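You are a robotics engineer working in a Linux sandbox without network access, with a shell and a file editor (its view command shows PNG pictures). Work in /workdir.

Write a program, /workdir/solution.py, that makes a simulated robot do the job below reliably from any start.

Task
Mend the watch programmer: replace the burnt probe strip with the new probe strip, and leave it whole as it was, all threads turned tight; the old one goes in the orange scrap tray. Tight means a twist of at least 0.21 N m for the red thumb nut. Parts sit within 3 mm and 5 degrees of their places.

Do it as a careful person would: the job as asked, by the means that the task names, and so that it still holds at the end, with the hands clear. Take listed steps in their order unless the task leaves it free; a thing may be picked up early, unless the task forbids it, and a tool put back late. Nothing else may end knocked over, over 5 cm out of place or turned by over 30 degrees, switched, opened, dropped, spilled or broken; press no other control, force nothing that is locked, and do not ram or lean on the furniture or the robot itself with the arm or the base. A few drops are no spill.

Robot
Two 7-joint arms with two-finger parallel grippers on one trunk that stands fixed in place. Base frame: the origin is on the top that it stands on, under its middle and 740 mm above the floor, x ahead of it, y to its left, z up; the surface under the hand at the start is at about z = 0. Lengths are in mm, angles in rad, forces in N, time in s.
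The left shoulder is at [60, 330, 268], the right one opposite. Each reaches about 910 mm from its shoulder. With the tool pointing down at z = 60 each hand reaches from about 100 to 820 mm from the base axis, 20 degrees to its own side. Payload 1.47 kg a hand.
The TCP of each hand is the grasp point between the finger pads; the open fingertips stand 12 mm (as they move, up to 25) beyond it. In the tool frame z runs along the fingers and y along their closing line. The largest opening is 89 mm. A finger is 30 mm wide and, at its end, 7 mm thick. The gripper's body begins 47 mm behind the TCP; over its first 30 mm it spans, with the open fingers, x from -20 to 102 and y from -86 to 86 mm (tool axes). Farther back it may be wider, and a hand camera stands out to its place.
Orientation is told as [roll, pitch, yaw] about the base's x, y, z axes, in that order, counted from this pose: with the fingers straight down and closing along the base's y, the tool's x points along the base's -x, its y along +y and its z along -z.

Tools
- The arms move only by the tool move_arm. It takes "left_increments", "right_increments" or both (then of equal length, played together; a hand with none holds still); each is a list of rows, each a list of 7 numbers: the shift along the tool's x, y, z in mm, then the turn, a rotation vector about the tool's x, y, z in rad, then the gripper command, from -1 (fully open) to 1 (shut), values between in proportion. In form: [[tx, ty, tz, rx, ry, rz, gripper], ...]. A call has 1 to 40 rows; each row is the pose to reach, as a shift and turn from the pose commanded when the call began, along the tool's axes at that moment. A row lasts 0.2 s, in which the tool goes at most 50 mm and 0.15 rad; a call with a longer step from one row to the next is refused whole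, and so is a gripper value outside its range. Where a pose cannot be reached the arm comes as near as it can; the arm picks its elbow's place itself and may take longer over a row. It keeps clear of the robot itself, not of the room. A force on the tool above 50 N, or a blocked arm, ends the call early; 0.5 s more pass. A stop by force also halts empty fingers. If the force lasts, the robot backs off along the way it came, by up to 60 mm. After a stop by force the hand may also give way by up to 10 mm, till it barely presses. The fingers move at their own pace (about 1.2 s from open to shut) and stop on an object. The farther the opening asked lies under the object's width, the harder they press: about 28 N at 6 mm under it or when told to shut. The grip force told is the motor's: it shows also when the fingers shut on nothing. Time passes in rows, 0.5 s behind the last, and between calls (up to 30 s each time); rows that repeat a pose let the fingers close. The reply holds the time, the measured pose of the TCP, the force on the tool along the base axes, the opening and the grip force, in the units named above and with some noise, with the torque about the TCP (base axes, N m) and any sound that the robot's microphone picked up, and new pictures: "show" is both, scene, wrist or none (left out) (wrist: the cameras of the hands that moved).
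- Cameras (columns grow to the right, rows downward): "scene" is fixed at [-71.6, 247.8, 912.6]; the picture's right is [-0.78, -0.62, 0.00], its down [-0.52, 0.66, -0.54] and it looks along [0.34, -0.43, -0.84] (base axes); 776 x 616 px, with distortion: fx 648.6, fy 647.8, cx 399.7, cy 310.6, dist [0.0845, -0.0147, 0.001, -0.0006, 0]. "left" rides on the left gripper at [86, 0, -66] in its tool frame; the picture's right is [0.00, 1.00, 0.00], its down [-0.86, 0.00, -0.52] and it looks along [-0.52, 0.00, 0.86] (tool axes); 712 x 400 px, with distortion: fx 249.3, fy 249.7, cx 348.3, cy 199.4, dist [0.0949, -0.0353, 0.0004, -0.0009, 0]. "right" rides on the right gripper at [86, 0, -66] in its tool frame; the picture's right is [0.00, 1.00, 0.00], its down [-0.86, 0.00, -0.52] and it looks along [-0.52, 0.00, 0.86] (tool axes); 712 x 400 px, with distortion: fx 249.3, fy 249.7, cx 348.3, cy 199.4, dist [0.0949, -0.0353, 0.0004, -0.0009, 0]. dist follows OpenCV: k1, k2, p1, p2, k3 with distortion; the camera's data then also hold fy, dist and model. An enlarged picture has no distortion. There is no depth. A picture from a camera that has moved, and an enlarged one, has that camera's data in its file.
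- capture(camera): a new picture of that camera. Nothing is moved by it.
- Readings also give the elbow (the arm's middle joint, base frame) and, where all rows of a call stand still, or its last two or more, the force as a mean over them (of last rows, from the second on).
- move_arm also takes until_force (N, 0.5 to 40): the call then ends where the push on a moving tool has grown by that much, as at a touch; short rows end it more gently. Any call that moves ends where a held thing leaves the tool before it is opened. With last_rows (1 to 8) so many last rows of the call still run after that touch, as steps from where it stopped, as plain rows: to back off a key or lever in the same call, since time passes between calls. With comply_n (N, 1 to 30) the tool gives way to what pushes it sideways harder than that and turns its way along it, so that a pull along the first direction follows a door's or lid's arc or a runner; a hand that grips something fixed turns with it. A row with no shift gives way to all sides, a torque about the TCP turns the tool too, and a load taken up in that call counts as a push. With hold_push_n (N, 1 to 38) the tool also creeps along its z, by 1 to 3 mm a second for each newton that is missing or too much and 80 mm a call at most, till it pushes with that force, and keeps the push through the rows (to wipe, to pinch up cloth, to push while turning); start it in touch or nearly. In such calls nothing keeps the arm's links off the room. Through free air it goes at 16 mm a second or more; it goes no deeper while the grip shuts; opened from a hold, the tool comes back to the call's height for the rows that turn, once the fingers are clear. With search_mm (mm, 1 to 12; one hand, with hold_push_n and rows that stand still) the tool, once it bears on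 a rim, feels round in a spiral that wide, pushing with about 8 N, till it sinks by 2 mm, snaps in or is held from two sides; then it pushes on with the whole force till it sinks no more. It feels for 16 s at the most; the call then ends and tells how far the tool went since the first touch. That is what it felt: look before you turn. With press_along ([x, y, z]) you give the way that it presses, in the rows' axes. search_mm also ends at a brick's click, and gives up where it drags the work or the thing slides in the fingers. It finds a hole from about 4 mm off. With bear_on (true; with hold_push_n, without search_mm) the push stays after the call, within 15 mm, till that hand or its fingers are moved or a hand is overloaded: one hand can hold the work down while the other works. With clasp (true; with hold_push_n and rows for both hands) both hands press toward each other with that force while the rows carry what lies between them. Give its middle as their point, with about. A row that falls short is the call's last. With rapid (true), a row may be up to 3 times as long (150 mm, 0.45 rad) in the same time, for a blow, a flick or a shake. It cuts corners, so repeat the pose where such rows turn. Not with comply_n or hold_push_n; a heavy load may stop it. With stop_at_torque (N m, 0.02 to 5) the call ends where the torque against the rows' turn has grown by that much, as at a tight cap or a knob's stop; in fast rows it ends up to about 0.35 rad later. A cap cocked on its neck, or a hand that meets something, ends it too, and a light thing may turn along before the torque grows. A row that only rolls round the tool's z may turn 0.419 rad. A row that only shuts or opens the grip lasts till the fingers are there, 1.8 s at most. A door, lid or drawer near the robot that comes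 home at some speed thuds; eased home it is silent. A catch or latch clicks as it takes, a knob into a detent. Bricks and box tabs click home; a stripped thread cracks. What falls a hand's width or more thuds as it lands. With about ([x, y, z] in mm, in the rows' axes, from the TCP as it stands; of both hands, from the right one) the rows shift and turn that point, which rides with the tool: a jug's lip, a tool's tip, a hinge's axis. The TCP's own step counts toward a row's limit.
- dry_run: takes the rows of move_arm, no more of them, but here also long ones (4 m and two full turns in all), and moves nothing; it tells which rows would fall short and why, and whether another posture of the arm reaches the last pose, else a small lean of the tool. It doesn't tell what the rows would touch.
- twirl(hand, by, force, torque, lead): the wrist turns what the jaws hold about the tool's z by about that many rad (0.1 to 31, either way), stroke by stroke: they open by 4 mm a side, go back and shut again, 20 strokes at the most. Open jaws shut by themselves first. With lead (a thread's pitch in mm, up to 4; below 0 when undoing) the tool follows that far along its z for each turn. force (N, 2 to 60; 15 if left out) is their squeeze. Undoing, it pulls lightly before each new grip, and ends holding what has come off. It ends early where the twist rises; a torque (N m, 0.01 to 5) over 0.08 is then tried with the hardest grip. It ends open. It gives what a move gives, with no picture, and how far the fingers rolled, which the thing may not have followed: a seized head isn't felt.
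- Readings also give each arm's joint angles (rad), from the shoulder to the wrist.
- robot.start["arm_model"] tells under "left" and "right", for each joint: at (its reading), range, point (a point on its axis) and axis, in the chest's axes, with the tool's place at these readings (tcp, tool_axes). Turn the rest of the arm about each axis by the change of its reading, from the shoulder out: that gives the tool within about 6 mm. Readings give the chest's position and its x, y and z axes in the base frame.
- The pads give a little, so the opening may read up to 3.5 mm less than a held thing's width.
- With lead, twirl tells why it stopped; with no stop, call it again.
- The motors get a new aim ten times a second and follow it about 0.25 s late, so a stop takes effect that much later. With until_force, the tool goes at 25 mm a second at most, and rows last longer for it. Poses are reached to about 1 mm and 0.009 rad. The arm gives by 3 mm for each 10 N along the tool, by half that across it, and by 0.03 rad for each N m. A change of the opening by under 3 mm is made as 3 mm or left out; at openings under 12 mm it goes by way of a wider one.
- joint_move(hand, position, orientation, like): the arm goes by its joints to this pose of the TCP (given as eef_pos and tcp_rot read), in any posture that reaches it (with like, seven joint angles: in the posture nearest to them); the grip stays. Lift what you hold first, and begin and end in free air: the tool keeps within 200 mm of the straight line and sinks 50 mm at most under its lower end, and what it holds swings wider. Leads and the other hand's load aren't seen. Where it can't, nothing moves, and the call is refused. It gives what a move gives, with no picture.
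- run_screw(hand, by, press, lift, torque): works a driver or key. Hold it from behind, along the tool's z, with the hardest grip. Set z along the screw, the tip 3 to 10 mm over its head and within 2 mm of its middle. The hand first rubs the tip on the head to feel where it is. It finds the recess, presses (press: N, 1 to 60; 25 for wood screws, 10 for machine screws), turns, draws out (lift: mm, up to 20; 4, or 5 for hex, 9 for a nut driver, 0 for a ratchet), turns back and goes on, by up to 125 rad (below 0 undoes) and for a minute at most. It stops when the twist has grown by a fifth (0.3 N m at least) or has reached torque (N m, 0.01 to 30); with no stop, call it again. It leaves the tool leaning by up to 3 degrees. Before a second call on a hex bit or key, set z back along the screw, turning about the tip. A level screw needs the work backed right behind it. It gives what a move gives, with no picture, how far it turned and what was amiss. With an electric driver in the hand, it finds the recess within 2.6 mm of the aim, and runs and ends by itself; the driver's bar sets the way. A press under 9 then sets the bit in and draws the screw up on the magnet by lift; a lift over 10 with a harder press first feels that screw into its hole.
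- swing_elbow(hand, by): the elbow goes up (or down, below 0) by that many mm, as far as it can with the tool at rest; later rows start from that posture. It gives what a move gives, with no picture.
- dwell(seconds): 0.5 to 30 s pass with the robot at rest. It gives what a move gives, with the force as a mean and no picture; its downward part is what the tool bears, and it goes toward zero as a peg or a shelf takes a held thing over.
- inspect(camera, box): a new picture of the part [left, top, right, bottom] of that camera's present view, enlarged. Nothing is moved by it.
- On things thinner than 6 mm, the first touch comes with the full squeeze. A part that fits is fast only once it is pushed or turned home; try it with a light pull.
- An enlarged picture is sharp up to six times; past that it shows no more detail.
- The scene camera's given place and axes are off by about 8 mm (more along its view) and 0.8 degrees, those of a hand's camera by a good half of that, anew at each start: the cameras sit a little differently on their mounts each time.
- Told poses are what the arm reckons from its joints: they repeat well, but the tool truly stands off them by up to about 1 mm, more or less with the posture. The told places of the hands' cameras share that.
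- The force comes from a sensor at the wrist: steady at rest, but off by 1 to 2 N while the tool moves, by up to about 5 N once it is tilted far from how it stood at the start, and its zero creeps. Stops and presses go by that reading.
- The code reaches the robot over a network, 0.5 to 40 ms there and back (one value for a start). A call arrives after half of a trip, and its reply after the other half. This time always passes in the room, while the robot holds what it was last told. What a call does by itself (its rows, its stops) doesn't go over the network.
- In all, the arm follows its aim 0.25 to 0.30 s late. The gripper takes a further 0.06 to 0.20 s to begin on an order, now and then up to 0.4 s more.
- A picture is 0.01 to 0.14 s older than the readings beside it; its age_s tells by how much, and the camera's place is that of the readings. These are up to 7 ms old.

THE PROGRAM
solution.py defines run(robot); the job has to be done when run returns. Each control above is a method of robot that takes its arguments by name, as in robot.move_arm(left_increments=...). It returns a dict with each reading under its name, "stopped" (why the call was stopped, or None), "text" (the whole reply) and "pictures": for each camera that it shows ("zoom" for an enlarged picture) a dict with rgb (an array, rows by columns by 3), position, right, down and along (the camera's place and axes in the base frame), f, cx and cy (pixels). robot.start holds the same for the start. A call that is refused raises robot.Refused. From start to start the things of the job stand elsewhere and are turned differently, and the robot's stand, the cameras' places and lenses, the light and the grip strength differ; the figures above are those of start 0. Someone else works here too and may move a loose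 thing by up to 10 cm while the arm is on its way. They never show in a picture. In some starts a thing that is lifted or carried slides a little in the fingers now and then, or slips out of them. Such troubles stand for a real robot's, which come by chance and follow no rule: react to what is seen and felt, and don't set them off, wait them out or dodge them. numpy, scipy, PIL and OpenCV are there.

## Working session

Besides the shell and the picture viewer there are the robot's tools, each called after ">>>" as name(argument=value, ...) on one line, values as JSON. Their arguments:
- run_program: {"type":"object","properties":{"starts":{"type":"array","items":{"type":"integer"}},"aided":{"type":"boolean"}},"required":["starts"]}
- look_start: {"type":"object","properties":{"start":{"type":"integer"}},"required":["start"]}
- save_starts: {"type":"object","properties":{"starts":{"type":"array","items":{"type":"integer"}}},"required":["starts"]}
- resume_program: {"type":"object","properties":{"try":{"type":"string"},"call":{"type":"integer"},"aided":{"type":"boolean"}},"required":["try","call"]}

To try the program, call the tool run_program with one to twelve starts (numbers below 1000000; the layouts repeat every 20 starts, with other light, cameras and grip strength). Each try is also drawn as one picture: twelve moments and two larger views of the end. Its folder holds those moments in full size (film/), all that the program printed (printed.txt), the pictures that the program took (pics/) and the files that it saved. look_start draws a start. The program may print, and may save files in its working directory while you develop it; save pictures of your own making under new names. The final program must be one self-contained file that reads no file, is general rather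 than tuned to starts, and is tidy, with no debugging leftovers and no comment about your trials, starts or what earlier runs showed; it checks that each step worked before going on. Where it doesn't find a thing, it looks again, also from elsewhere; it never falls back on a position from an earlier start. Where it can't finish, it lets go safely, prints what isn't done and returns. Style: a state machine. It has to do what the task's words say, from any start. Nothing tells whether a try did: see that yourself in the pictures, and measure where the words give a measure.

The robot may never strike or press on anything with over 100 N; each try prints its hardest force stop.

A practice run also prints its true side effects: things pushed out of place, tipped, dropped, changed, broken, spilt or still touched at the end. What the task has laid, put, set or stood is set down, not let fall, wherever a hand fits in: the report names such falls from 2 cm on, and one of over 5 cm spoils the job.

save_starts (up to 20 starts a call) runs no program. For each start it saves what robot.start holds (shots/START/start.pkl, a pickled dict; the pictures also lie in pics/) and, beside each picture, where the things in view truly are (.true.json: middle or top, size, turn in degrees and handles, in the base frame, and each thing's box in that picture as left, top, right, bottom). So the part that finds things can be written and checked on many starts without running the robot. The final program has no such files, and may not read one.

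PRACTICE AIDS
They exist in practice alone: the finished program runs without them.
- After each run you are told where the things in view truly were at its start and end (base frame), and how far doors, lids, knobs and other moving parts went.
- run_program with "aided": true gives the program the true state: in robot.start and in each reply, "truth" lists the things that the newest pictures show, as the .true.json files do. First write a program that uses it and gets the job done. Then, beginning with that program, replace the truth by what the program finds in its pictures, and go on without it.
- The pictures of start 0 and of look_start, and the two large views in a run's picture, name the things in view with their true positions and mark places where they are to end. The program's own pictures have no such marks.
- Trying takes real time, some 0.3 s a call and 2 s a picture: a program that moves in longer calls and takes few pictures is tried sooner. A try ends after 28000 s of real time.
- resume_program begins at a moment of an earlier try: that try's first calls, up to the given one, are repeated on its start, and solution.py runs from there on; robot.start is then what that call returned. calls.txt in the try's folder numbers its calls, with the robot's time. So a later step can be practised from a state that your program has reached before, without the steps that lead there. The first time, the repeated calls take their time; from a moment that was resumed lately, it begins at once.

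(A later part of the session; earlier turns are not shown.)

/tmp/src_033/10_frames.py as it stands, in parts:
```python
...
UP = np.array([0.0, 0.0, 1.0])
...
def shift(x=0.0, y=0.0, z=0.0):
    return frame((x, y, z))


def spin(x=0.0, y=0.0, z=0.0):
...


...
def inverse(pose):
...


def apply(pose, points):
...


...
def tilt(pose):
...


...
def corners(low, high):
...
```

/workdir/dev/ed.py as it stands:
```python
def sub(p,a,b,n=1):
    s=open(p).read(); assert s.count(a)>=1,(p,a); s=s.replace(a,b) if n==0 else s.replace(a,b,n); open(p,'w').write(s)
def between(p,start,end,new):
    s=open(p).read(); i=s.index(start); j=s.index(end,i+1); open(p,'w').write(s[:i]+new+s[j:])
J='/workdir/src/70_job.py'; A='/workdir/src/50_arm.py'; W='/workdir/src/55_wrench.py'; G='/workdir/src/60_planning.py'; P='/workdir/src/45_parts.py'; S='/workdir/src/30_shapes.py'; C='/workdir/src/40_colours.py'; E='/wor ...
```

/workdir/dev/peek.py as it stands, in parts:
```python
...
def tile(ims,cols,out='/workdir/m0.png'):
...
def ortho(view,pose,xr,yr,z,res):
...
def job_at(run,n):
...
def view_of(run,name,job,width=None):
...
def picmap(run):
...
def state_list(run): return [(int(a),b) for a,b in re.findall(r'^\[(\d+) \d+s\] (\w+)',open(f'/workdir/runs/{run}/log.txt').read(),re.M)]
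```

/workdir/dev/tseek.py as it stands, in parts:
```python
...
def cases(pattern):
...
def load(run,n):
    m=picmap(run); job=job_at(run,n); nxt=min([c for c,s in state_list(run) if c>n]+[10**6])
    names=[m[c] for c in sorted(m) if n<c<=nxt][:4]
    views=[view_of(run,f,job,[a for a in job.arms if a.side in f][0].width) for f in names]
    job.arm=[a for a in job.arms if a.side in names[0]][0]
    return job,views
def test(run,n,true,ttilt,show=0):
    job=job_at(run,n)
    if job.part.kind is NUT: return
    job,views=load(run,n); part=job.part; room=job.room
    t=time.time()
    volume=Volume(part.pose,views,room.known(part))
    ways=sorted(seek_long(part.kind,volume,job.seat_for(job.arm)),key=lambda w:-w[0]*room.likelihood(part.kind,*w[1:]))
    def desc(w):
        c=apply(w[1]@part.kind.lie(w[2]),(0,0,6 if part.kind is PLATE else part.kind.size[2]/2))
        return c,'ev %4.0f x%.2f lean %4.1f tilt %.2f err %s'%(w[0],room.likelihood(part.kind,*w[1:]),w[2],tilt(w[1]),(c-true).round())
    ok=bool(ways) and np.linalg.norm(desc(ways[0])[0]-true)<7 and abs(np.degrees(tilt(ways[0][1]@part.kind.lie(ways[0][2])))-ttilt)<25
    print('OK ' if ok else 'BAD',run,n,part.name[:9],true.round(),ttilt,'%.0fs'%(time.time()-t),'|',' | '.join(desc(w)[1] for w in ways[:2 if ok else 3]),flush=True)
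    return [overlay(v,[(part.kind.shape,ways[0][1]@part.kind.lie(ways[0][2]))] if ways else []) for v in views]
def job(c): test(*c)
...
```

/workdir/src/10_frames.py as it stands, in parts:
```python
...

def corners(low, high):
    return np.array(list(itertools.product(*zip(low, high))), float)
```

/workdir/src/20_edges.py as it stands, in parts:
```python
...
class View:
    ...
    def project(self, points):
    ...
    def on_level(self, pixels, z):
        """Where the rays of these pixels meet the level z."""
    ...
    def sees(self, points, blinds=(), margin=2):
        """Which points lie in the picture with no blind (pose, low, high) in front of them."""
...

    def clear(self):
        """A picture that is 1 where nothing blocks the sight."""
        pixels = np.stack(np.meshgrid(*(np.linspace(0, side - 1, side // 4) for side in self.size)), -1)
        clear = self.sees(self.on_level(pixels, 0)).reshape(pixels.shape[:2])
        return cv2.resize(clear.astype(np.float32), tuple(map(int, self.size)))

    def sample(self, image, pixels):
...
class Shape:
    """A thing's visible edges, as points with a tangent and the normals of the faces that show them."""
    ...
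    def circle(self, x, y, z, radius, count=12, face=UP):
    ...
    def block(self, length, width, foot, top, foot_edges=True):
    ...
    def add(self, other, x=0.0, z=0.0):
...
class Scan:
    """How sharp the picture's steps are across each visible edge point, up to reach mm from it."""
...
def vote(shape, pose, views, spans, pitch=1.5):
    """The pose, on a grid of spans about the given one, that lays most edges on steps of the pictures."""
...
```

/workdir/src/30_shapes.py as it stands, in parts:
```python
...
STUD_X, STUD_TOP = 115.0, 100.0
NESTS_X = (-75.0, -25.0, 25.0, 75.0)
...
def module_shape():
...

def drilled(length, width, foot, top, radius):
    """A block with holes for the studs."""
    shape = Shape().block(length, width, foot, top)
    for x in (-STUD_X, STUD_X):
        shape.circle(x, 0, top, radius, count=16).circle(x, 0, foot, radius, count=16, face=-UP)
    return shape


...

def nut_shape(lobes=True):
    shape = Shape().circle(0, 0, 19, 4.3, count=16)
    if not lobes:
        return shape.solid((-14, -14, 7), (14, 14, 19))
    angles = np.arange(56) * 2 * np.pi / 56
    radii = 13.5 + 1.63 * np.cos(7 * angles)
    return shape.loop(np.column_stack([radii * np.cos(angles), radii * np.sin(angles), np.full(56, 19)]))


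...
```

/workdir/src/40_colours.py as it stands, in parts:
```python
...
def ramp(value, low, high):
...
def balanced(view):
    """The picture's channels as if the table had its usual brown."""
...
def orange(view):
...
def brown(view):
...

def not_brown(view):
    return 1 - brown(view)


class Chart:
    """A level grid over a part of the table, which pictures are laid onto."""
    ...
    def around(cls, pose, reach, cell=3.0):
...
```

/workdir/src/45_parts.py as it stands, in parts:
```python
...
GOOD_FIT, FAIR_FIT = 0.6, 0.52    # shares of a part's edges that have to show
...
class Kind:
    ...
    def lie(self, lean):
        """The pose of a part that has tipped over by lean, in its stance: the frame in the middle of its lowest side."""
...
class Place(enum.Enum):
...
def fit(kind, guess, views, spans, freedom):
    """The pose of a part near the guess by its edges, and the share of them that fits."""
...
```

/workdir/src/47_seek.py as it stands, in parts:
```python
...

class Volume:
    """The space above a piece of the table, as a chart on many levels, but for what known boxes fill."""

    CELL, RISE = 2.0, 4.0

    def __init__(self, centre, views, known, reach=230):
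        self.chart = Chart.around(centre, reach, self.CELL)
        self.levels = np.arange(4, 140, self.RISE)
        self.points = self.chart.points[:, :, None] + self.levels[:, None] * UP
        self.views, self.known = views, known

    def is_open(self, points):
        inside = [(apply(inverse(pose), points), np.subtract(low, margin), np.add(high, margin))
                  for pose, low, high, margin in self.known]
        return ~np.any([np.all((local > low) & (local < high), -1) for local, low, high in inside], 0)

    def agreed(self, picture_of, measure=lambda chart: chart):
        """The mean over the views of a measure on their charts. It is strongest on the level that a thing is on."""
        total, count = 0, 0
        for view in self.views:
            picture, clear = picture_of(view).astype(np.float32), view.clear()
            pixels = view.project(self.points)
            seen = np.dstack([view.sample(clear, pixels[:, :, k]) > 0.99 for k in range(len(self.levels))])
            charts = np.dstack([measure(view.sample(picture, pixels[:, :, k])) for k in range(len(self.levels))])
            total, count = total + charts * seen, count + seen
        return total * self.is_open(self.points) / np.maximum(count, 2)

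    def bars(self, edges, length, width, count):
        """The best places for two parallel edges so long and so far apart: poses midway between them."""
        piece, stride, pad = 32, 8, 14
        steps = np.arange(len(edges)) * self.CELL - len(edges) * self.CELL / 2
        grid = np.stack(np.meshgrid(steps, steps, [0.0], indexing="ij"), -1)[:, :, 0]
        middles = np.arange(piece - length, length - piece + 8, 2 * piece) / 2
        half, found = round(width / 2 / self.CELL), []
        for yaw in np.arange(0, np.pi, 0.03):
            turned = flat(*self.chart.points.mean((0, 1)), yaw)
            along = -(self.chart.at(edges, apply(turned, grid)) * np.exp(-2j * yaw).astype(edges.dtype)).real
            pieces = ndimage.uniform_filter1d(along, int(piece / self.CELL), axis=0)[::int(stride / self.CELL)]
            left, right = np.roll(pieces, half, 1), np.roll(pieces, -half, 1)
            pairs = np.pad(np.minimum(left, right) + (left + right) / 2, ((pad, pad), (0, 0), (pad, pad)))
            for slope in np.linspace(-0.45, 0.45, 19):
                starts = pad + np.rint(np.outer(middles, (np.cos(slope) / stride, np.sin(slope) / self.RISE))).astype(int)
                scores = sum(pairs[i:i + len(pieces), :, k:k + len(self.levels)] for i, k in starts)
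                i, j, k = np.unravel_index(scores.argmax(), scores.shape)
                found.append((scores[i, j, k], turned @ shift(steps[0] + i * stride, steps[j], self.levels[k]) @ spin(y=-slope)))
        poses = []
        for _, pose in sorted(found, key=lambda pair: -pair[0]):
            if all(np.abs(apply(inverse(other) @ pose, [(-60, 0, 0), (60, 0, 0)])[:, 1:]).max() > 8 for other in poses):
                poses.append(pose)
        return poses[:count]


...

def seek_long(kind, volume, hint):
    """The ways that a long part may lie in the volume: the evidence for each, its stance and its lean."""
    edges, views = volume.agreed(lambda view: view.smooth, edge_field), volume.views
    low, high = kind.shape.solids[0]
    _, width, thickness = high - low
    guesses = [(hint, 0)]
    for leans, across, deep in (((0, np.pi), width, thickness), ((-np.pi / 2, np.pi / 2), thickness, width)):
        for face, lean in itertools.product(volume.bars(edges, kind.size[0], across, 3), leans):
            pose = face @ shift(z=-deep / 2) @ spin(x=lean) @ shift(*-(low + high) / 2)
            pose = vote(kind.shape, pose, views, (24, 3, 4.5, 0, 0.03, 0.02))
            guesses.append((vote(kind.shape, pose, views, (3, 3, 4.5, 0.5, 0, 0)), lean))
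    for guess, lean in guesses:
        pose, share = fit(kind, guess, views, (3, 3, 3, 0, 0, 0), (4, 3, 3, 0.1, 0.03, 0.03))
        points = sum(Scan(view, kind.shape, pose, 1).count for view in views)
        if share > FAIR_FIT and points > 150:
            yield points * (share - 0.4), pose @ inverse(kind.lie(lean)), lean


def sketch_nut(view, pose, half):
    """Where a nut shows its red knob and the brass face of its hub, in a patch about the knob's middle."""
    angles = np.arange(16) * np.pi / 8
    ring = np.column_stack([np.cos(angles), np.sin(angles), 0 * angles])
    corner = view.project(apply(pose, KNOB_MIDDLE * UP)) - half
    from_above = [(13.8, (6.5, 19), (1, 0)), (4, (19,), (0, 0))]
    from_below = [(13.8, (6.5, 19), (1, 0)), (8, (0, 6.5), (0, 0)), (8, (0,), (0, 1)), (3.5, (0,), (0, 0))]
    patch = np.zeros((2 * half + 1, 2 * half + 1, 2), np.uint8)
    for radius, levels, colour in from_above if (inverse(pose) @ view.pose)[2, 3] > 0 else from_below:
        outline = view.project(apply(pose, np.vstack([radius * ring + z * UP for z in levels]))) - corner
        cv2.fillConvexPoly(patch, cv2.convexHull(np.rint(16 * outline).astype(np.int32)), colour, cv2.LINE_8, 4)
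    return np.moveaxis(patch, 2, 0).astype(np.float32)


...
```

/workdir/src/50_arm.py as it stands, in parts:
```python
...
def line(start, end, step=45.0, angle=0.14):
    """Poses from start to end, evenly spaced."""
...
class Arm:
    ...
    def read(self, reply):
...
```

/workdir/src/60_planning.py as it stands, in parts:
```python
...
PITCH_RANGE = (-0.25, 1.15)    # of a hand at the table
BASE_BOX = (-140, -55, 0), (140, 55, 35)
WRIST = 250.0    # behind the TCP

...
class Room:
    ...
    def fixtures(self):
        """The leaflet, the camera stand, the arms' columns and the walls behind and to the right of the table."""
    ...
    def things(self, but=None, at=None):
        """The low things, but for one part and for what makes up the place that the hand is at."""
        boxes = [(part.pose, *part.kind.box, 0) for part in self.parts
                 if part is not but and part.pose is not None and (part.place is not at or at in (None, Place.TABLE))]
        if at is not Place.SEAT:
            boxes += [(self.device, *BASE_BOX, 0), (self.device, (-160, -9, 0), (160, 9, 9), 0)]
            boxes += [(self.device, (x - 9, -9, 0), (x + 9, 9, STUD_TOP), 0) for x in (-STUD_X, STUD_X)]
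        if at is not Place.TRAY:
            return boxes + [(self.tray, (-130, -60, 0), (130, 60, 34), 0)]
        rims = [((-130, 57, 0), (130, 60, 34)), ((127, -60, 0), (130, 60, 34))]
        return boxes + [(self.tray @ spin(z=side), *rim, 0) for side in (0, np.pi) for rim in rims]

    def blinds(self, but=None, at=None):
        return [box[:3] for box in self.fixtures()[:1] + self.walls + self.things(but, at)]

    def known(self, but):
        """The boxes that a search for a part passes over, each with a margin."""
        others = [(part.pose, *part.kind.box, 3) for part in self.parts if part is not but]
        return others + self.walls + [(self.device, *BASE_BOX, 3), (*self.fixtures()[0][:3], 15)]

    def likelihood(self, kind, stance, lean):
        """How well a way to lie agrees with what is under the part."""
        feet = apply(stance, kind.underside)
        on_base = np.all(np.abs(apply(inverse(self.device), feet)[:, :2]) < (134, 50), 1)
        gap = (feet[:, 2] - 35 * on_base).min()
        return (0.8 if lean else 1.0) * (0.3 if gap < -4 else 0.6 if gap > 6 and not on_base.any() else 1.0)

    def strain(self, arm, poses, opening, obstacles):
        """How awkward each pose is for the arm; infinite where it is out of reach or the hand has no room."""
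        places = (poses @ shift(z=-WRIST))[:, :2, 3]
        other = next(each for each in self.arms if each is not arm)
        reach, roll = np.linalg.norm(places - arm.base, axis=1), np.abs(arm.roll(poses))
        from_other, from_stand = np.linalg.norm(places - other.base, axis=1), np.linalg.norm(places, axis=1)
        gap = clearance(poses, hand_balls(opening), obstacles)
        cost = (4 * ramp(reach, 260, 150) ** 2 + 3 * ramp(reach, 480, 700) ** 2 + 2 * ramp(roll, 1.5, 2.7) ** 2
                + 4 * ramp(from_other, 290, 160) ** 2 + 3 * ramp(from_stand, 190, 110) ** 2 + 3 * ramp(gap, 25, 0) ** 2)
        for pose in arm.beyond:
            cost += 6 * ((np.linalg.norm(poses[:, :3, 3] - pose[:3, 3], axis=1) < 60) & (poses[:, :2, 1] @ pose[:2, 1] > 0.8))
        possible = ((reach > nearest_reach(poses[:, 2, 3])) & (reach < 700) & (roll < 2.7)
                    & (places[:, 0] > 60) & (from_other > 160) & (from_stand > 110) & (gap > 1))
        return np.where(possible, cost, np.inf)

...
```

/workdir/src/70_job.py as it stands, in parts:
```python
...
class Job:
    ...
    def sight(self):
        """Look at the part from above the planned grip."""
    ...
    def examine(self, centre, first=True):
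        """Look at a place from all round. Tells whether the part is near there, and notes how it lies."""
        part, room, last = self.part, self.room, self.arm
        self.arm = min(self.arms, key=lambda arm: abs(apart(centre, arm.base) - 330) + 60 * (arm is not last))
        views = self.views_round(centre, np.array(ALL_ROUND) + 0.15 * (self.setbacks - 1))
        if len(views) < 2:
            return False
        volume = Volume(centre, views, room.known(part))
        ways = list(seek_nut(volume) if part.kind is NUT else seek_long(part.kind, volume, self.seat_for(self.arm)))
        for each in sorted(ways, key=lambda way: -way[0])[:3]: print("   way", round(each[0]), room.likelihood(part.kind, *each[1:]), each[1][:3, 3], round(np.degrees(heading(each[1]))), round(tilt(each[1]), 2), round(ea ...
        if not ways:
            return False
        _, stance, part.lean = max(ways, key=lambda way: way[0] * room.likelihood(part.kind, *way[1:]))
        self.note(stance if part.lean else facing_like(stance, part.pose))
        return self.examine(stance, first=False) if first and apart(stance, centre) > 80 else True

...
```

View /workdir/m0.png

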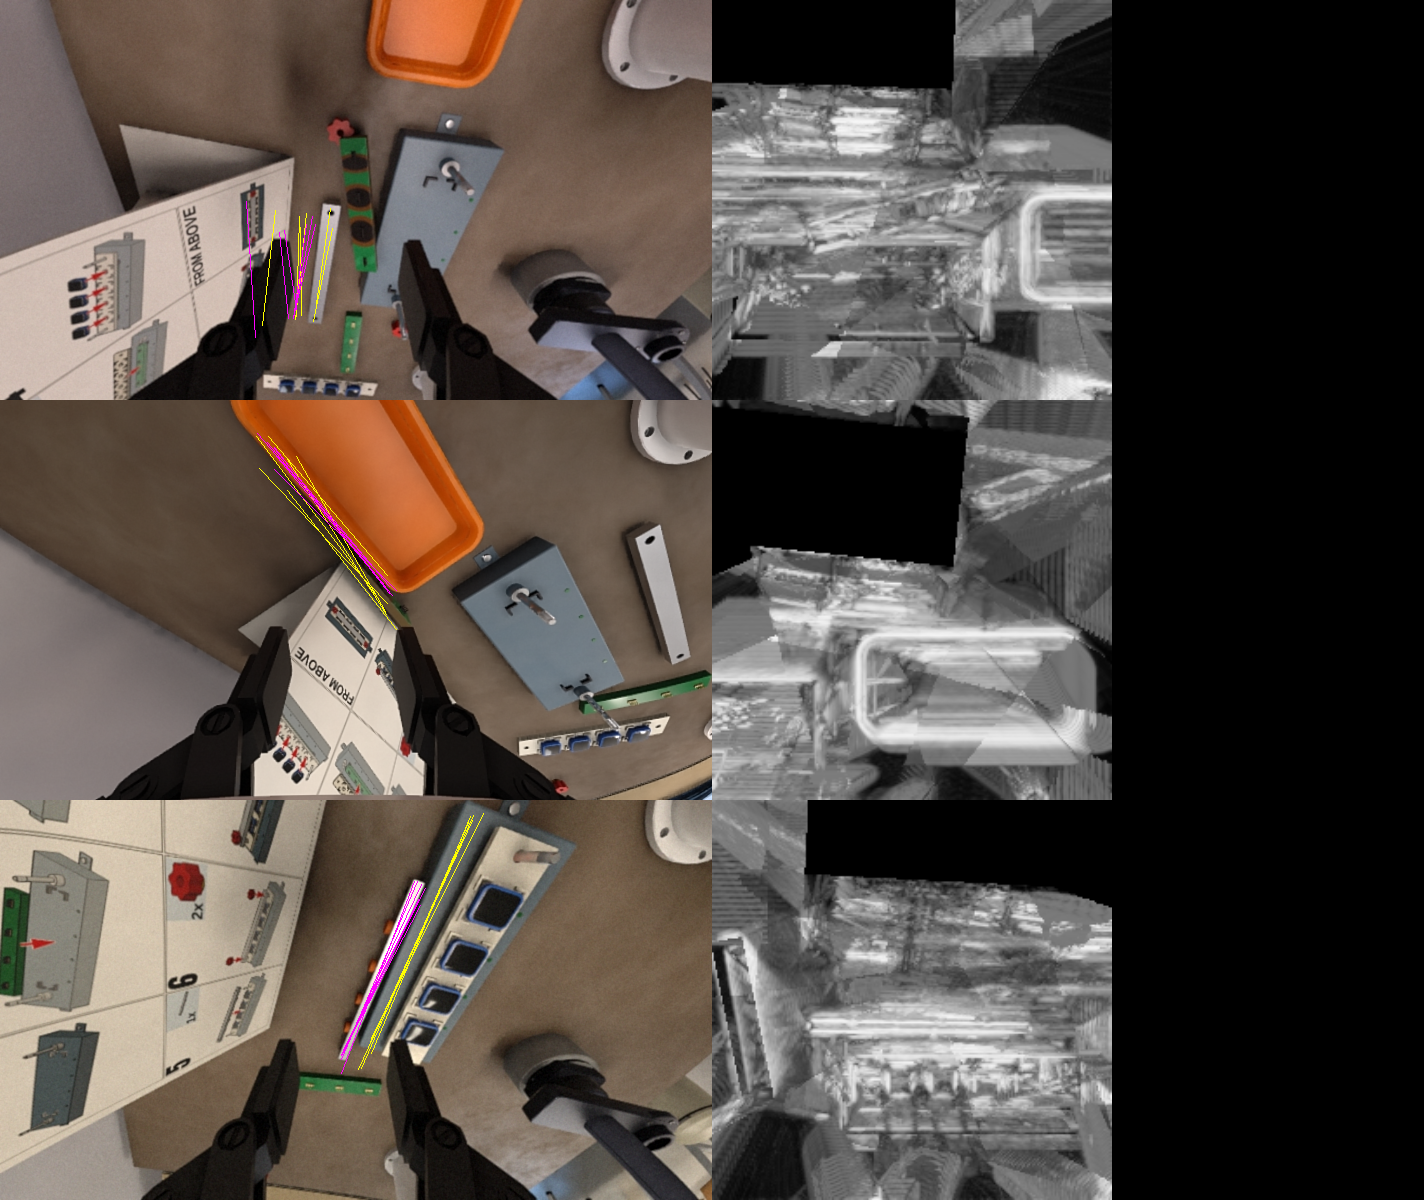

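```bash
cd /workdir; rm -rf /tmp/src_035; cp -r src /tmp/src_035; cat > /tmp/e.py <<'E'
exec(open('/workdir/dev/ed.py').read())
K='/workdir/src/47_seek.py'
sub(F,'''def corners(low, high):
    return np.array(list(itertools.product(*zip(low, high))), float)
''','''def grown(boxes, margin):
    """Boxes (pose, low, high), larger by the margin on all sides."""
    return [(pose, np.subtract(low, margin), np.add(high, margin)) for pose, low, high, *_ in boxes]


def hollow(pose, low, high, thickness):
    """The four walls of a box that stands about its pose."""
    walls = [((low[0], high[1] - thickness, 0), high), ((high[0] - thickness, low[1], 0), high)]
    return [(pose @ spin(z=side), *wall, 0) for side in (0, np.pi) for wall in walls]


def is_within(points, boxes):
    inside = [(apply(inverse(pose), points), low, high) for pose, low, high, *_ in boxes]
    return np.any([np.all((local > low) & (local < high), -1) for local, low, high in inside], 0)
''')
sub(E,'''    def clear(self):
        """A picture that is 1 where nothing blocks the sight."""''','''    def clear(self, blinds=()):
        """A picture that is 1 where nothing blocks the sight of the table."""''')
sub(E,"clear = self.sees(self.on_level(pixels, 0))","clear = self.sees(self.on_level(pixels, 0), blinds)")
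between(K,'''class Volume:''','''    def bars(''','''class Volume:
    """The space above a piece of the table, as a chart on many levels, but for what known boxes fill.

    clutter holds the boxes whose edges may be taken for those of the part.
    """

    CELL, RISE = 2.0, 4.0

    def __init__(self, centre, views, known, clutter, reach=230):
        self.chart = Chart.around(centre, reach, self.CELL)
        self.levels = np.arange(4, 140, self.RISE)
        self.points = self.chart.points[:, :, None] + self.levels[:, None] * UP
        self.views, self.known, self.clutter = views, known, grown(clutter, 4)

    def is_open(self, points):
        return ~is_within(points, grown(self.known, 3))

    def agreed(self, picture_of, measure=lambda chart: chart, masks=()):
        """The mean over the views of a measure on their charts. It is strongest on the level that a thing is on."""
        total, count = 0, 0
        for view in self.views:
            picture, clear = picture_of(view).astype(np.float32), view.clear(masks)
            pixels = view.project(self.points)
            seen = np.dstack([view.sample(clear, pixels[:, :, k]) > 0.99 for k in range(len(self.levels))])
            charts = np.dstack([measure(view.sample(picture, pixels[:, :, k])) for k in range(len(self.levels))])
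            total, count = total + charts * seen, count + seen
        return total * self.is_open(self.points) / np.maximum(count, 2)

    def is_strange(self, points):
        """Whether there is something at these points that is neither a known thing nor what lies under them."""
        looks = [view.sample(backdrop(view).astype(np.float32), view.project(points)[None])[0, view.sees(points)]
                 for view in self.views]
        return is_within(points, self.known).mean() < 0.25 and (np.concatenate(looks) < 0.5).sum() > 0.8 * len(points)

''')
between(K,'''def seek_long(''','''def sketch_nut''','''def seek_long(kind, volume, hint):
    """The ways that a long part may lie in the volume: the evidence for each, its stance and its lean."""
    views, (low, high) = volume.views, kind.shape.solids[0]
    _, width, thickness = high - low
    fields = [volume.agreed(lambda view: view.smooth, edge_field, masks) for masks in (volume.clutter, ())]
    guesses = [(hint, 0)]
    for view in views:
        view.blinds += grown(volume.known, -2)
    for leans, across, deep in (((0, np.pi), width, thickness), ((-np.pi / 2, np.pi / 2), thickness, width)):
        faces = distinct(face for edges in fields for face in volume.bars(edges, kind.size[0], across)[:3])
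        for face, lean in itertools.product(faces, leans):
            pose = face @ shift(z=-deep / 2) @ spin(x=lean) @ shift(*-(low + high) / 2)
            pose = vote(kind.shape, pose, views, (24, 3, 4.5, 0, 0.03, 0.02))
            guesses.append((vote(kind.shape, pose, views, (3, 3, 4.5, 0.5, 0, 0)), lean))
    spine = (low + high) / 2 + np.outer(np.linspace(-0.48, 0.48, 25), (kind.size[0], 0, 0))
    for guess, lean in guesses:
        pose, share = fit(kind, guess, views, (3, 3, 3, 0, 0, 0), (4, 3, 3, 0.1, 0.03, 0.03))
        points = sum(Scan(view, kind.shape, pose, 1).count for view in views)
        if DEBUG: print("     ", round(share, 2), points, volume.is_strange(apply(pose, spine)), lean, apply(pose, (0, 0, kind.size[2] / 2)).round(), round(tilt(pose), 2))
        if share > FAIR_FIT and points > 120 and volume.is_strange(apply(pose, spine)):
            yield points * (share - 0.4), pose @ inverse(kind.lie(lean)), lean


''')
sub(K,"def bars(self, edges, length, width, count):","def bars(self, edges, length, width):")
sub(K,'''        poses = []
        for _, pose in sorted(found, key=lambda pair: -pair[0]):
            if all(np.abs(apply(inverse(other) @ pose, [(-60, 0, 0), (60, 0, 0)])[:, 1:]).max() > 8 for other in poses):
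                poses.append(pose)
        return poses[:count]
''','''        return distinct(pose for _, pose in sorted(found, key=lambda pair: -pair[0])[:200])


DEBUG = False
def distinct(poses):
    """Those of these poses of a long thing that don't lie along an earlier one."""
    kept = []
    for pose in poses:
        if all(np.abs(apply(inverse(other) @ pose, [(-60, 0, 0), (60, 0, 0)])[:, 1:]).max() > 8 for other in kept):
            kept.append(pose)
    return kept
''')
sub(C,'''def not_brown(view):''','''def slate(view):
    r, g, b = balanced(view)
    return ramp((b - r) / b, 0.16, 0.22) * ramp((b - r) / b, 0.5, 0.42) * ramp((b - g) / b, 0.0, 0.05)


def backdrop(view):
    """The colours of the table, the tray and the programmer's base."""
    return np.max([brown(view), orange(view), slate(view)], 0)


def not_brown(view):''')
sub(G,'''BASE_BOX = (-140, -55, 0), (140, 55, 35)
''','''BASE_BOX, TRAY_BOX = ((-140, -55, 0), (140, 55, 35)), ((-130, -60, 0), (130, 60, 34))
''')
between(G,'''        if at is not Place.TRAY:
            return boxes''','''    def blinds(''','''        return boxes + (hollow(self.tray, *TRAY_BOX, 3) if at is Place.TRAY else [(self.tray, *TRAY_BOX, 0)])

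''')
between(G,'''    def known(''','''    def likelihood(''','''    def volume(self, centre, views, part):
        """The space round a place that a part is sought in."""
        others = [(each.pose, *each.kind.box) for each in self.parts if each is not part] + self.fixtures()
        return Volume(centre, views, others + [(self.device, *BASE_BOX)] + hollow(self.tray, *TRAY_BOX, 10),
                      others + hollow(self.device, *BASE_BOX, 2) + hollow(self.tray, *TRAY_BOX, 17))

''')
sub(J,"volume = Volume(centre, views, room.known(part))","volume = room.volume(centre, views, part)")
sub('/workdir/dev/tseek.py',"Volume(part.pose,views,room.known(part))","room.volume(part.pose,views,part)")
sub('/workdir/dev/tseek.py',"    job.arm=[a for","    if not names: return job,[]\n    job.arm=[a for")
sub('/workdir/dev/tseek.py',"    t=time.time()\n","    t=time.time()\n    if len(views)<2: return\n")
E
python3 /tmp/e.py; grep -n "corners(" src/*.py; cat > /tmp/a.py <<'E'
import sys; sys.argv=['x']
exec(open('/workdir/dev/tseek.py').read().split("if __name__")[0])
DEBUG=True
ims=[]
for run,n in (('035_start6',225),('035_start7',245),('035_start0',205),('035_start4',300)):
    c=[c for c in cases(run) if c[1]==n][0]
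    ims+=test(*c)[:2]
tile(ims,2)
E
python3 /tmp/a.py
```

```text
      0.35 295 True 0 [230. -55.  42.] 0.01
      0.76 411 True 0 [315. -94.  37.] 0.23
      0.74 538 True 3.141592653589793 [313. -94.  29.] 2.91
      0.69 411 True 0 [315. -93.  38.] 0.22
      0.66 538 True 3.141592653589793 [313. -93.  29.] 2.91
      0.36 408 True 0 [311. -83.  39.] 0.07
      0.39 531 True 3.141592653589793 [313. -86.  31.] 3.04
      0.49 385 False 0 [355.   6.  18.] 0.09
      0.52 543 False 3.141592653589793 [353.   7.   3.] 2.91
      0.41 310 True 0 [415. -20.  70.] 0.14
      0.32 371 True 3.141592653589793 [411. -22.  71.] 2.83
      0.42 299 True 0 [414. -23.  67.] 0.21
      0.31 321 True 3.141592653589793 [415.  19.  63.] 2.84
      0.39 407 True -1.5707963267948966 [ 331. -101.   20.] 1.37
      0.32 448 True 1.5707963267948966 [336. -87.  19.] 1.77
      0.25 493 True -1.5707963267948966 [327. -66.  36.] 2.01
      0.2 374 True 1.5707963267948966 [334. -60.  45.] 1.13
      0.4 462 True -1.5707963267948966 [329. -89.  37.] 1.57
      0.23 473 True 1.5707963267948966 [332. -62.  34.] 1.29
      0.31 357 True -1.5707963267948966 [373.   1.  31.] 1.24
      0.25 483 False 1.5707963267948966 [385.  -4.  24.] 1.86
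      0.55 212 True -1.5707963267948966 [441. -17.  66.] 1.95
      0.48 232 True 1.5707963267948966 [440.  -9.  74.] 1.28
      0.48 299 True -1.5707963267948966 [439. -13.  70.] 1.67
      0.41 234 True 1.5707963267948966 [438. -16.  71.] 1.28
OK  035_start6 225 burnt pro [315. -93.  38.] 14 34s | ev  148 x1.00 lean  0.0 tilt 0.23 err [ 0. -1. -1.] | ev  120 x1.00 lean  0.0 tilt 0.22 err [ 0. -0. -0.]
      0.37 263 True 0 [ 283. -158.   42.] 0.01
      0.29 404 True 0 [ 402. -391.   58.] 0.49
      0.24 470 True 3.141592653589793 [ 403. -396.   53.] 2.78
      0.26 385 True 0 [ 407. -403.   56.] 0.24
      0.26 493 True 3.141592653589793 [ 402. -401.   49.] 2.85
      0.25 405 True 0 [ 403. -391.   62.] 0.45
      0.22 472 True 3.141592653589793 [ 403. -392.   55.] 2.68
      0.32 297 False 0 [ 380. -468.    6.] 0.13
      0.4 392 False 3.141592653589793 [ 378. -463.    4.] 2.58
      0.45 415 True 0 [ 410. -394.   30.] 0.06
      0.41 484 True 3.141592653589793 [ 407. -395.   25.] 2.81
      0.39 336 True 0 [ 427. -338.   55.] 0.24
      0.44 424 True 3.141592653589793 [ 429. -348.   46.] 2.82
      0.58 471 True -1.5707963267948966 [ 399. -393.   16.] 1.58
      0.55 429 True 1.5707963267948966 [ 408. -394.   17.] 1.57
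      0.65 460 True -1.5707963267948966 [ 398. -393.   14.] 1.58
      0.65 418 True 1.5707963267948966 [ 407. -394.   14.] 1.56
      0.42 466 True -1.5707963267948966 [ 399. -389.   16.] 1.56
      0.52 336 True 1.5707963267948966 [ 410. -394.   17.] 1.4
      0.38 482 True -1.5707963267948966 [ 400. -436.   30.] 1.93
      0.46 412 True 1.5707963267948966 [ 401. -432.   33.] 1.63
      0.45 375 True -1.5707963267948966 [ 389. -482.   29.] 1.54
      0.37 342 True 1.5707963267948966 [ 397. -481.   27.] 1.62
OK  035_start7 245 burnt pro [ 399. -394.   15.] 90 30s | ev   84 x0.80 lean -1.6 tilt 0.01 err [0. 1. 1.] | ev   66 x0.80 lean  1.6 tilt 0.01 err [9. 0. 2.]
      0.4 365 True 0 [ 233. -103.   79.] 0.01
      0.37 508 True 0 [295. -68.  43.] 0.18
      0.36 588 True 3.141592653589793 [296. -48.  50.] 2.93
      0.39 543 True 0 [304. -37.  23.] 0.49
      0.31 711 True 3.141592653589793 [313. -35.  26.] 2.79
      0.27 502 True 0 [291. -27.  52.] 0.19
      0.34 630 True 3.141592653589793 [299. -21.  53.] 2.63
      0.46 397 False 0 [271. -86.  29.] 0.24
      0.49 420 False 3.141592653589793 [273. -86.  35.] 2.9
      0.33 471 True 0 [ 275. -109.   39.] 0.27
      0.33 458 False 3.141592653589793 [274. -79.  42.] 2.87
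      0.34 503 True 0 [280. -64.  50.] 0.2
      0.3 517 True 3.141592653589793 [279. -70.  54.] 2.86
      0.39 487 True -1.5707963267948966 [303. -63.   4.] 1.2
      0.39 556 True 1.5707963267948966 [301. -51.  -4.] 1.41
      0.35 685 True -1.5707963267948966 [310. -53.   5.] 1.77
      0.34 478 True 1.5707963267948966 [298. -52.   6.] 1.1
      0.45 408 True -1.5707963267948966 [306. -51.   9.] 1.33
      0.35 525 True 1.5707963267948966 [297. -48.   4.] 1.93
      0.58 392 True -1.5707963267948966 [296. -54.  13.] 1.38
      0.54 389 True 1.5707963267948966 [289. -49.  14.] 1.74
      0.4 401 True -1.5707963267948966 [296. -56.  15.] 1.3
      0.43 387 True 1.5707963267948966 [288. -49.   9.] 1.81
      0.36 415 True -1.5707963267948966 [298. -63.  21.] 1.3
      0.33 432 True 1.5707963267948966 [289. -63.  24.] 1.85
OK  035_start0 205 clamp bar [298. -52.  12.] 90 41s | ev   72 x0.80 lean -1.6 tilt 0.19 err [-2. -2.  1.] | ev   55 x0.24 lean  1.6 tilt 0.17 err [-9.  3.  2.]
      0.36 367 True 0 [233. -58.  78.] 0.03
      0.67 556 True 0 [226. 190.  22.] 0.15
      0.67 681 True 3.141592653589793 [226. 191.  29.] 2.99
      0.39 547 True 0 [234. 175.  25.] 0.05
      0.41 657 True 3.141592653589793 [234. 174.  33.] 3.08
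      0.51 546 True 0 [226. 189.  17.] 0.22
      0.44 620 True 3.141592653589793 [226. 191.  24.] 2.91
      0.4 547 True 0 [231. 182.  24.] 0.04
      0.41 658 True 3.141592653589793 [227. 191.  31.] 3.07
      0.39 613 True -1.5707963267948966 [238. 198.   2.] 2.14
      0.3 508 True 1.5707963267948966 [238. 190.   5.] 1.71
      0.31 457 True -1.5707963267948966 [240. 195.  14.] 1.03
      0.29 535 True 1.5707963267948966 [237. 190.   9.] 1.87
      0.37 455 True -1.5707963267948966 [248. 193.  19.] 1.51
      0.28 569 True 1.5707963267948966 [239. 185.  18.] 1.94
      0.41 365 False -1.5707963267948966 [357. 110.   6.] 1.68
      0.34 450 True 1.5707963267948966 [350. 110.   5.] 1.54
BAD 035_start4 300 clamp bar [227. 191.  22.] 9 36s | ev  185 x0.80 lean  3.1 tilt 0.15 err [-1.  0.  7.] | ev  150 x0.30 lean  0.0 tilt 0.15 err [-1. -1.  0.]
```

```bash
cd /workdir; cat > /tmp/a.py <<'E'
import sys; sys.argv=['x']
exec(open('/workdir/dev/tseek.py').read().split("if __name__")[0])
job,views=load('035_start2',188)
n=[c for c,s in state_list('035_start2') if c>188]
j2=job_at('035_start2',10**6); p=j2.part; print(p.pose,p.lean)
ims=[ortho(v,p.pose,(-140,140),(-25,25),18,0.25) for v in views]
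job,views=load('035_start10',186)
ims2=[v.rgb.astype('u1')[...,::-1] for v in views]
tile(ims,1,'/tmp/t1.png'); tile(ims2,2,'/tmp/t2.png')
tile([cv2.imread('/tmp/t1.png'),cv2.imread('/tmp/t2.png')],1)
E
python3 /tmp/a.py
```

```text
[[ -0.02  -1.     0.   260.2 ]
 [  1.    -0.02   0.    42.6 ]
 [  0.     0.     1.     0.  ]
 [  0.     0.     0.     1.  ]] 3.141592653589793
```

View /workdir/m0.png

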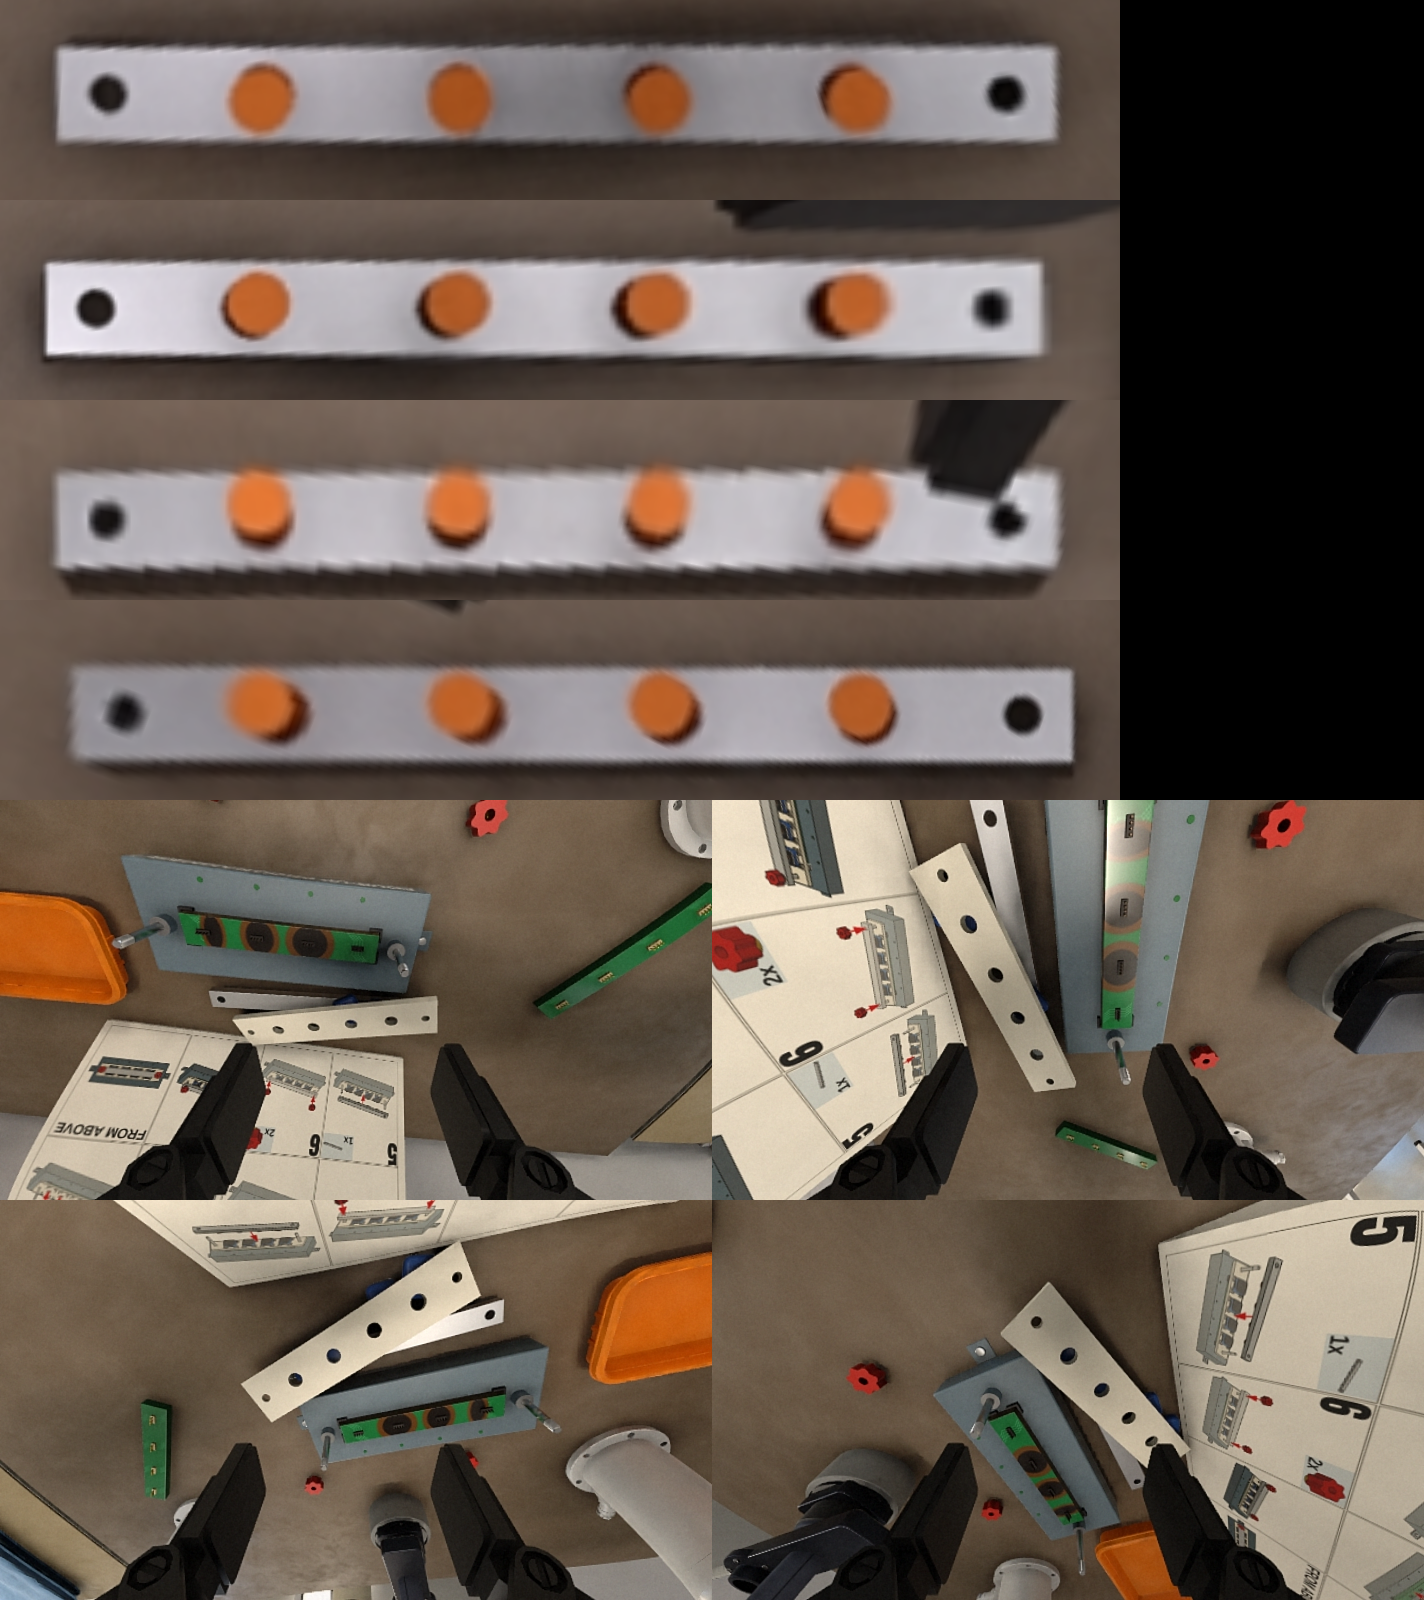

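```bash
cd /workdir; cat > /tmp/e.py <<'E'
exec(open('/workdir/dev/ed.py').read())
K='/workdir/src/47_seek.py'
between(S,'def drilled(','def nut_shape','''def drilled(length, width, foot, top, radius, underneath):
    """A block with holes for the studs, and round things of the radius underneath at the nests."""
    shape = Shape().block(length, width, foot, top)
    for x in (-STUD_X, STUD_X):
        shape.circle(x, 0, top, radius, count=16).circle(x, 0, foot, radius, count=16, face=-UP)
    for x in NESTS_X:
        shape.circle(x, 0, 0, underneath, count=16, face=-UP)
    return shape


def plate_shape():
    shape = drilled(256, 54, 0, 8, 4.8, 6.5)
    for x in NESTS_X:
        shape.add(module_shape(), x, 8)
    return shape


def bar_shape():
    return drilled(255.6, 23.6, 6.8, 18, 5.25, 8)


''')
sub(K,"yield points * (share - 0.4),","yield min(points, 400) * (share - 0.4),")
between(G,'''    def likelihood(''','''    def strain(''','''    def likelihood(self, kind, stance, lean):
        """How well a way to lie agrees with what is under the part."""
        feet = apply(stance, kind.underside)
        on_base = is_within(feet * (1, 1, 0) + UP, [(self.device, (-134, -50, 0), (134, 50, 35))])
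        gaps = feet[:, 2] - 35 * on_base
        is_sunk, is_afloat = gaps.min() < -4 - 0.3 * np.ptp(feet[:, 2]), gaps.min() > 6 and not on_base.any()
        return (0.8 if lean else 1.0) * (0.3 if is_sunk else 0.6 if is_afloat else 1.0)

''')
E
python3 /tmp/e.py; (OMP_NUM_THREADS=1 timeout 570 python3 dev/tseek.py '035_*' '033_start1' '033_start16' '033_start17' 2>&1 | cut -c1-200)
```

```text
OK  035_start10 153 clamp bar [323. -28.   9.] 0 31s | ev  127 x1.00 lean  0.0 tilt 0.00 err [-1.  0.  1.] | ev   64 x1.00 lean  0.0 tilt 0.02 err [-1.  3.  2.]
OK  035_start0 205 clamp bar [298. -52.  12.] 90 32s | ev   89 x0.80 lean -1.6 tilt 0.20 err [-2.  1.  1.] | ev   55 x0.24 lean  1.6 tilt 0.17 err [-9.  3.  2.]
OK  035_start2 188 clamp bar [260.  42.   9.] 180 33s | ev  166 x0.80 lean  3.1 tilt 0.01 err [ 1.  0. -0.] | ev  151 x0.80 lean  3.1 tilt 0.02 err [ 1.  0. -1.]
OK  035_start10 186 nest plat [338.   1.  32.] 168 35s | ev  159 x0.80 lean  3.1 tilt 0.22 err [-1. -1.  1.] | ev  156 x0.80 lean  3.1 tilt 0.22 err [-1. -0.  1.]
OK  035_start3 333 new probe [ 112. -137.   10.] 0 30s | ev  103 x1.00 lean  0.0 tilt 0.01 err [-1.  2.  2.] | ev  120 x0.24 lean  3.1 tilt 0.03 err [-0.  2. -6.]
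OK  035_start3 309 new probe [ 230. -198.   47.] 2 31s | ev  110 x1.00 lean  0.0 tilt 0.03 err [-0.  1.  1.] | ev  124 x0.24 lean  3.1 tilt 0.03 err [-0.  1. -7.]
OK  035_start4 276 clamp bar [341. 293.   9.] 0 33s | ev  121 x1.00 lean  0.0 tilt 0.00 err [-0. -1.  0.] | ev   48 x0.30 lean  0.0 tilt 0.09 err [ 0.  2. -5.]
BAD 035_start4 254 nest plat [230. -55.  53.] 0 35s | 
OK  035_start4 322 clamp bar [305. 312.   9.] 0 33s | ev  120 x1.00 lean  0.0 tilt 0.00 err [-1. -1.  1.] | ev   54 x1.00 lean  0.0 tilt 0.08 err [-1. -2.  1.]
OK  035_start4 300 clamp bar [227. 191.  22.] 9 34s | ev  108 x1.00 lean  0.0 tilt 0.15 err [-1. -1.  0.]
OK  035_start6 225 burnt pro [315. -93.  38.] 14 30s | ev  144 x1.00 lean  0.0 tilt 0.23 err [ 0. -1. -1.] | ev  117 x1.00 lean  0.0 tilt 0.22 err [ 0. -0. -0.]
OK  035_start5 154 clamp bar [360. 303.  12.] 90 34s | ev  125 x0.80 lean  1.6 tilt 0.02 err [-1. -0.  2.] | ev  104 x0.80 lean -1.6 tilt 0.00 err [4. 3. 2.]
OK  035_start7 245 burnt pro [ 399. -394.   15.] 90 35s | ev   99 x0.80 lean -1.6 tilt 0.05 err [-1.  1. -1.] | ev   99 x0.80 lean  1.6 tilt 0.05 err [ 8.  0. -1.]
BAD 035_start7 304 new probe [ 330. -474.   14.] 0 33s | 
OK  035_start8 159 clamp bar [372.  29.   9.] 0 39s | ev  116 x1.00 lean  0.0 tilt 0.01 err [ 1. -2. -2.] | ev   54 x0.80 lean  3.1 tilt 0.02 err [ 1. -2.  5.]
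OK  035_start7 385 nest plat [335. 110.   6.] 0 41s | ev  145 x1.00 lean  0.0 tilt 0.01 err [1. 0. 0.] | ev   63 x0.24 lean  3.1 tilt 0.01 err [ 1.  0. -4.]
BAD 033_start1 175 nest plat [ 253. -391.   36.] 14 40s | ev   94 x0.80 lean  3.1 tilt 0.24 err [-1.  1. -1.] | ev   71 x1.00 lean  0.0 tilt 0.23 err [-2.  1.  3.]
OK  033_start16 266 nest plat [320. 294.   6.] 0 39s | ev  151 x1.00 lean  0.0 tilt 0.01 err [ 1.  0. -0.] | ev   62 x1.00 lean  0.0 tilt 0.05 err [ 1. -2.  4.]
BAD 033_start17 171 nest plat [330.  45.  53.] 0 35s | 
```

```bash
cd /workdir; cat > /tmp/a.py <<'E'
import sys; sys.argv=['x']
exec(open('/workdir/dev/tseek.py').read().split("if __name__")[0])
run='035_start8'; m=picmap(run); job=job_at(run,190); v=view_of(run,m[190],job)
a=ortho(v,job.part.pose,(-135,135),(-32,32),12,0.2)
job,views=load('033_start1',175)
ims2=[v.rgb.astype('u1')[...,::-1] for v in views]
tile(ims2,2,'/tmp/t2.png')
run='035_start8'; job=job_at(run,183); v=view_of(run,m[183],job)
b=ortho(v,job.arm.pose@job.held,(-135,135),(-32,32),12,0.2)
for im in (a,b):
    for x in range(-130,131,10): cv2.line(im,(int((x+135)/.2),0),(int((x+135)/.2),12 if x%50 else 25),(0,255,255),1)
    for y in range(-30,31,10): cv2.line(im,(0,int((32-y)/.2)),(20,int((32-y)/.2)),(0,255,255),1)
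cv2.imwrite('m0.png',np.vstack([np.pad(x,((0,0),(0,1424-x.shape[1]),(0,0))) for x in (a,b,cv2.imread('/tmp/t2.png'))]))
E
python3 /tmp/a.py
```

```text
(no output)
```

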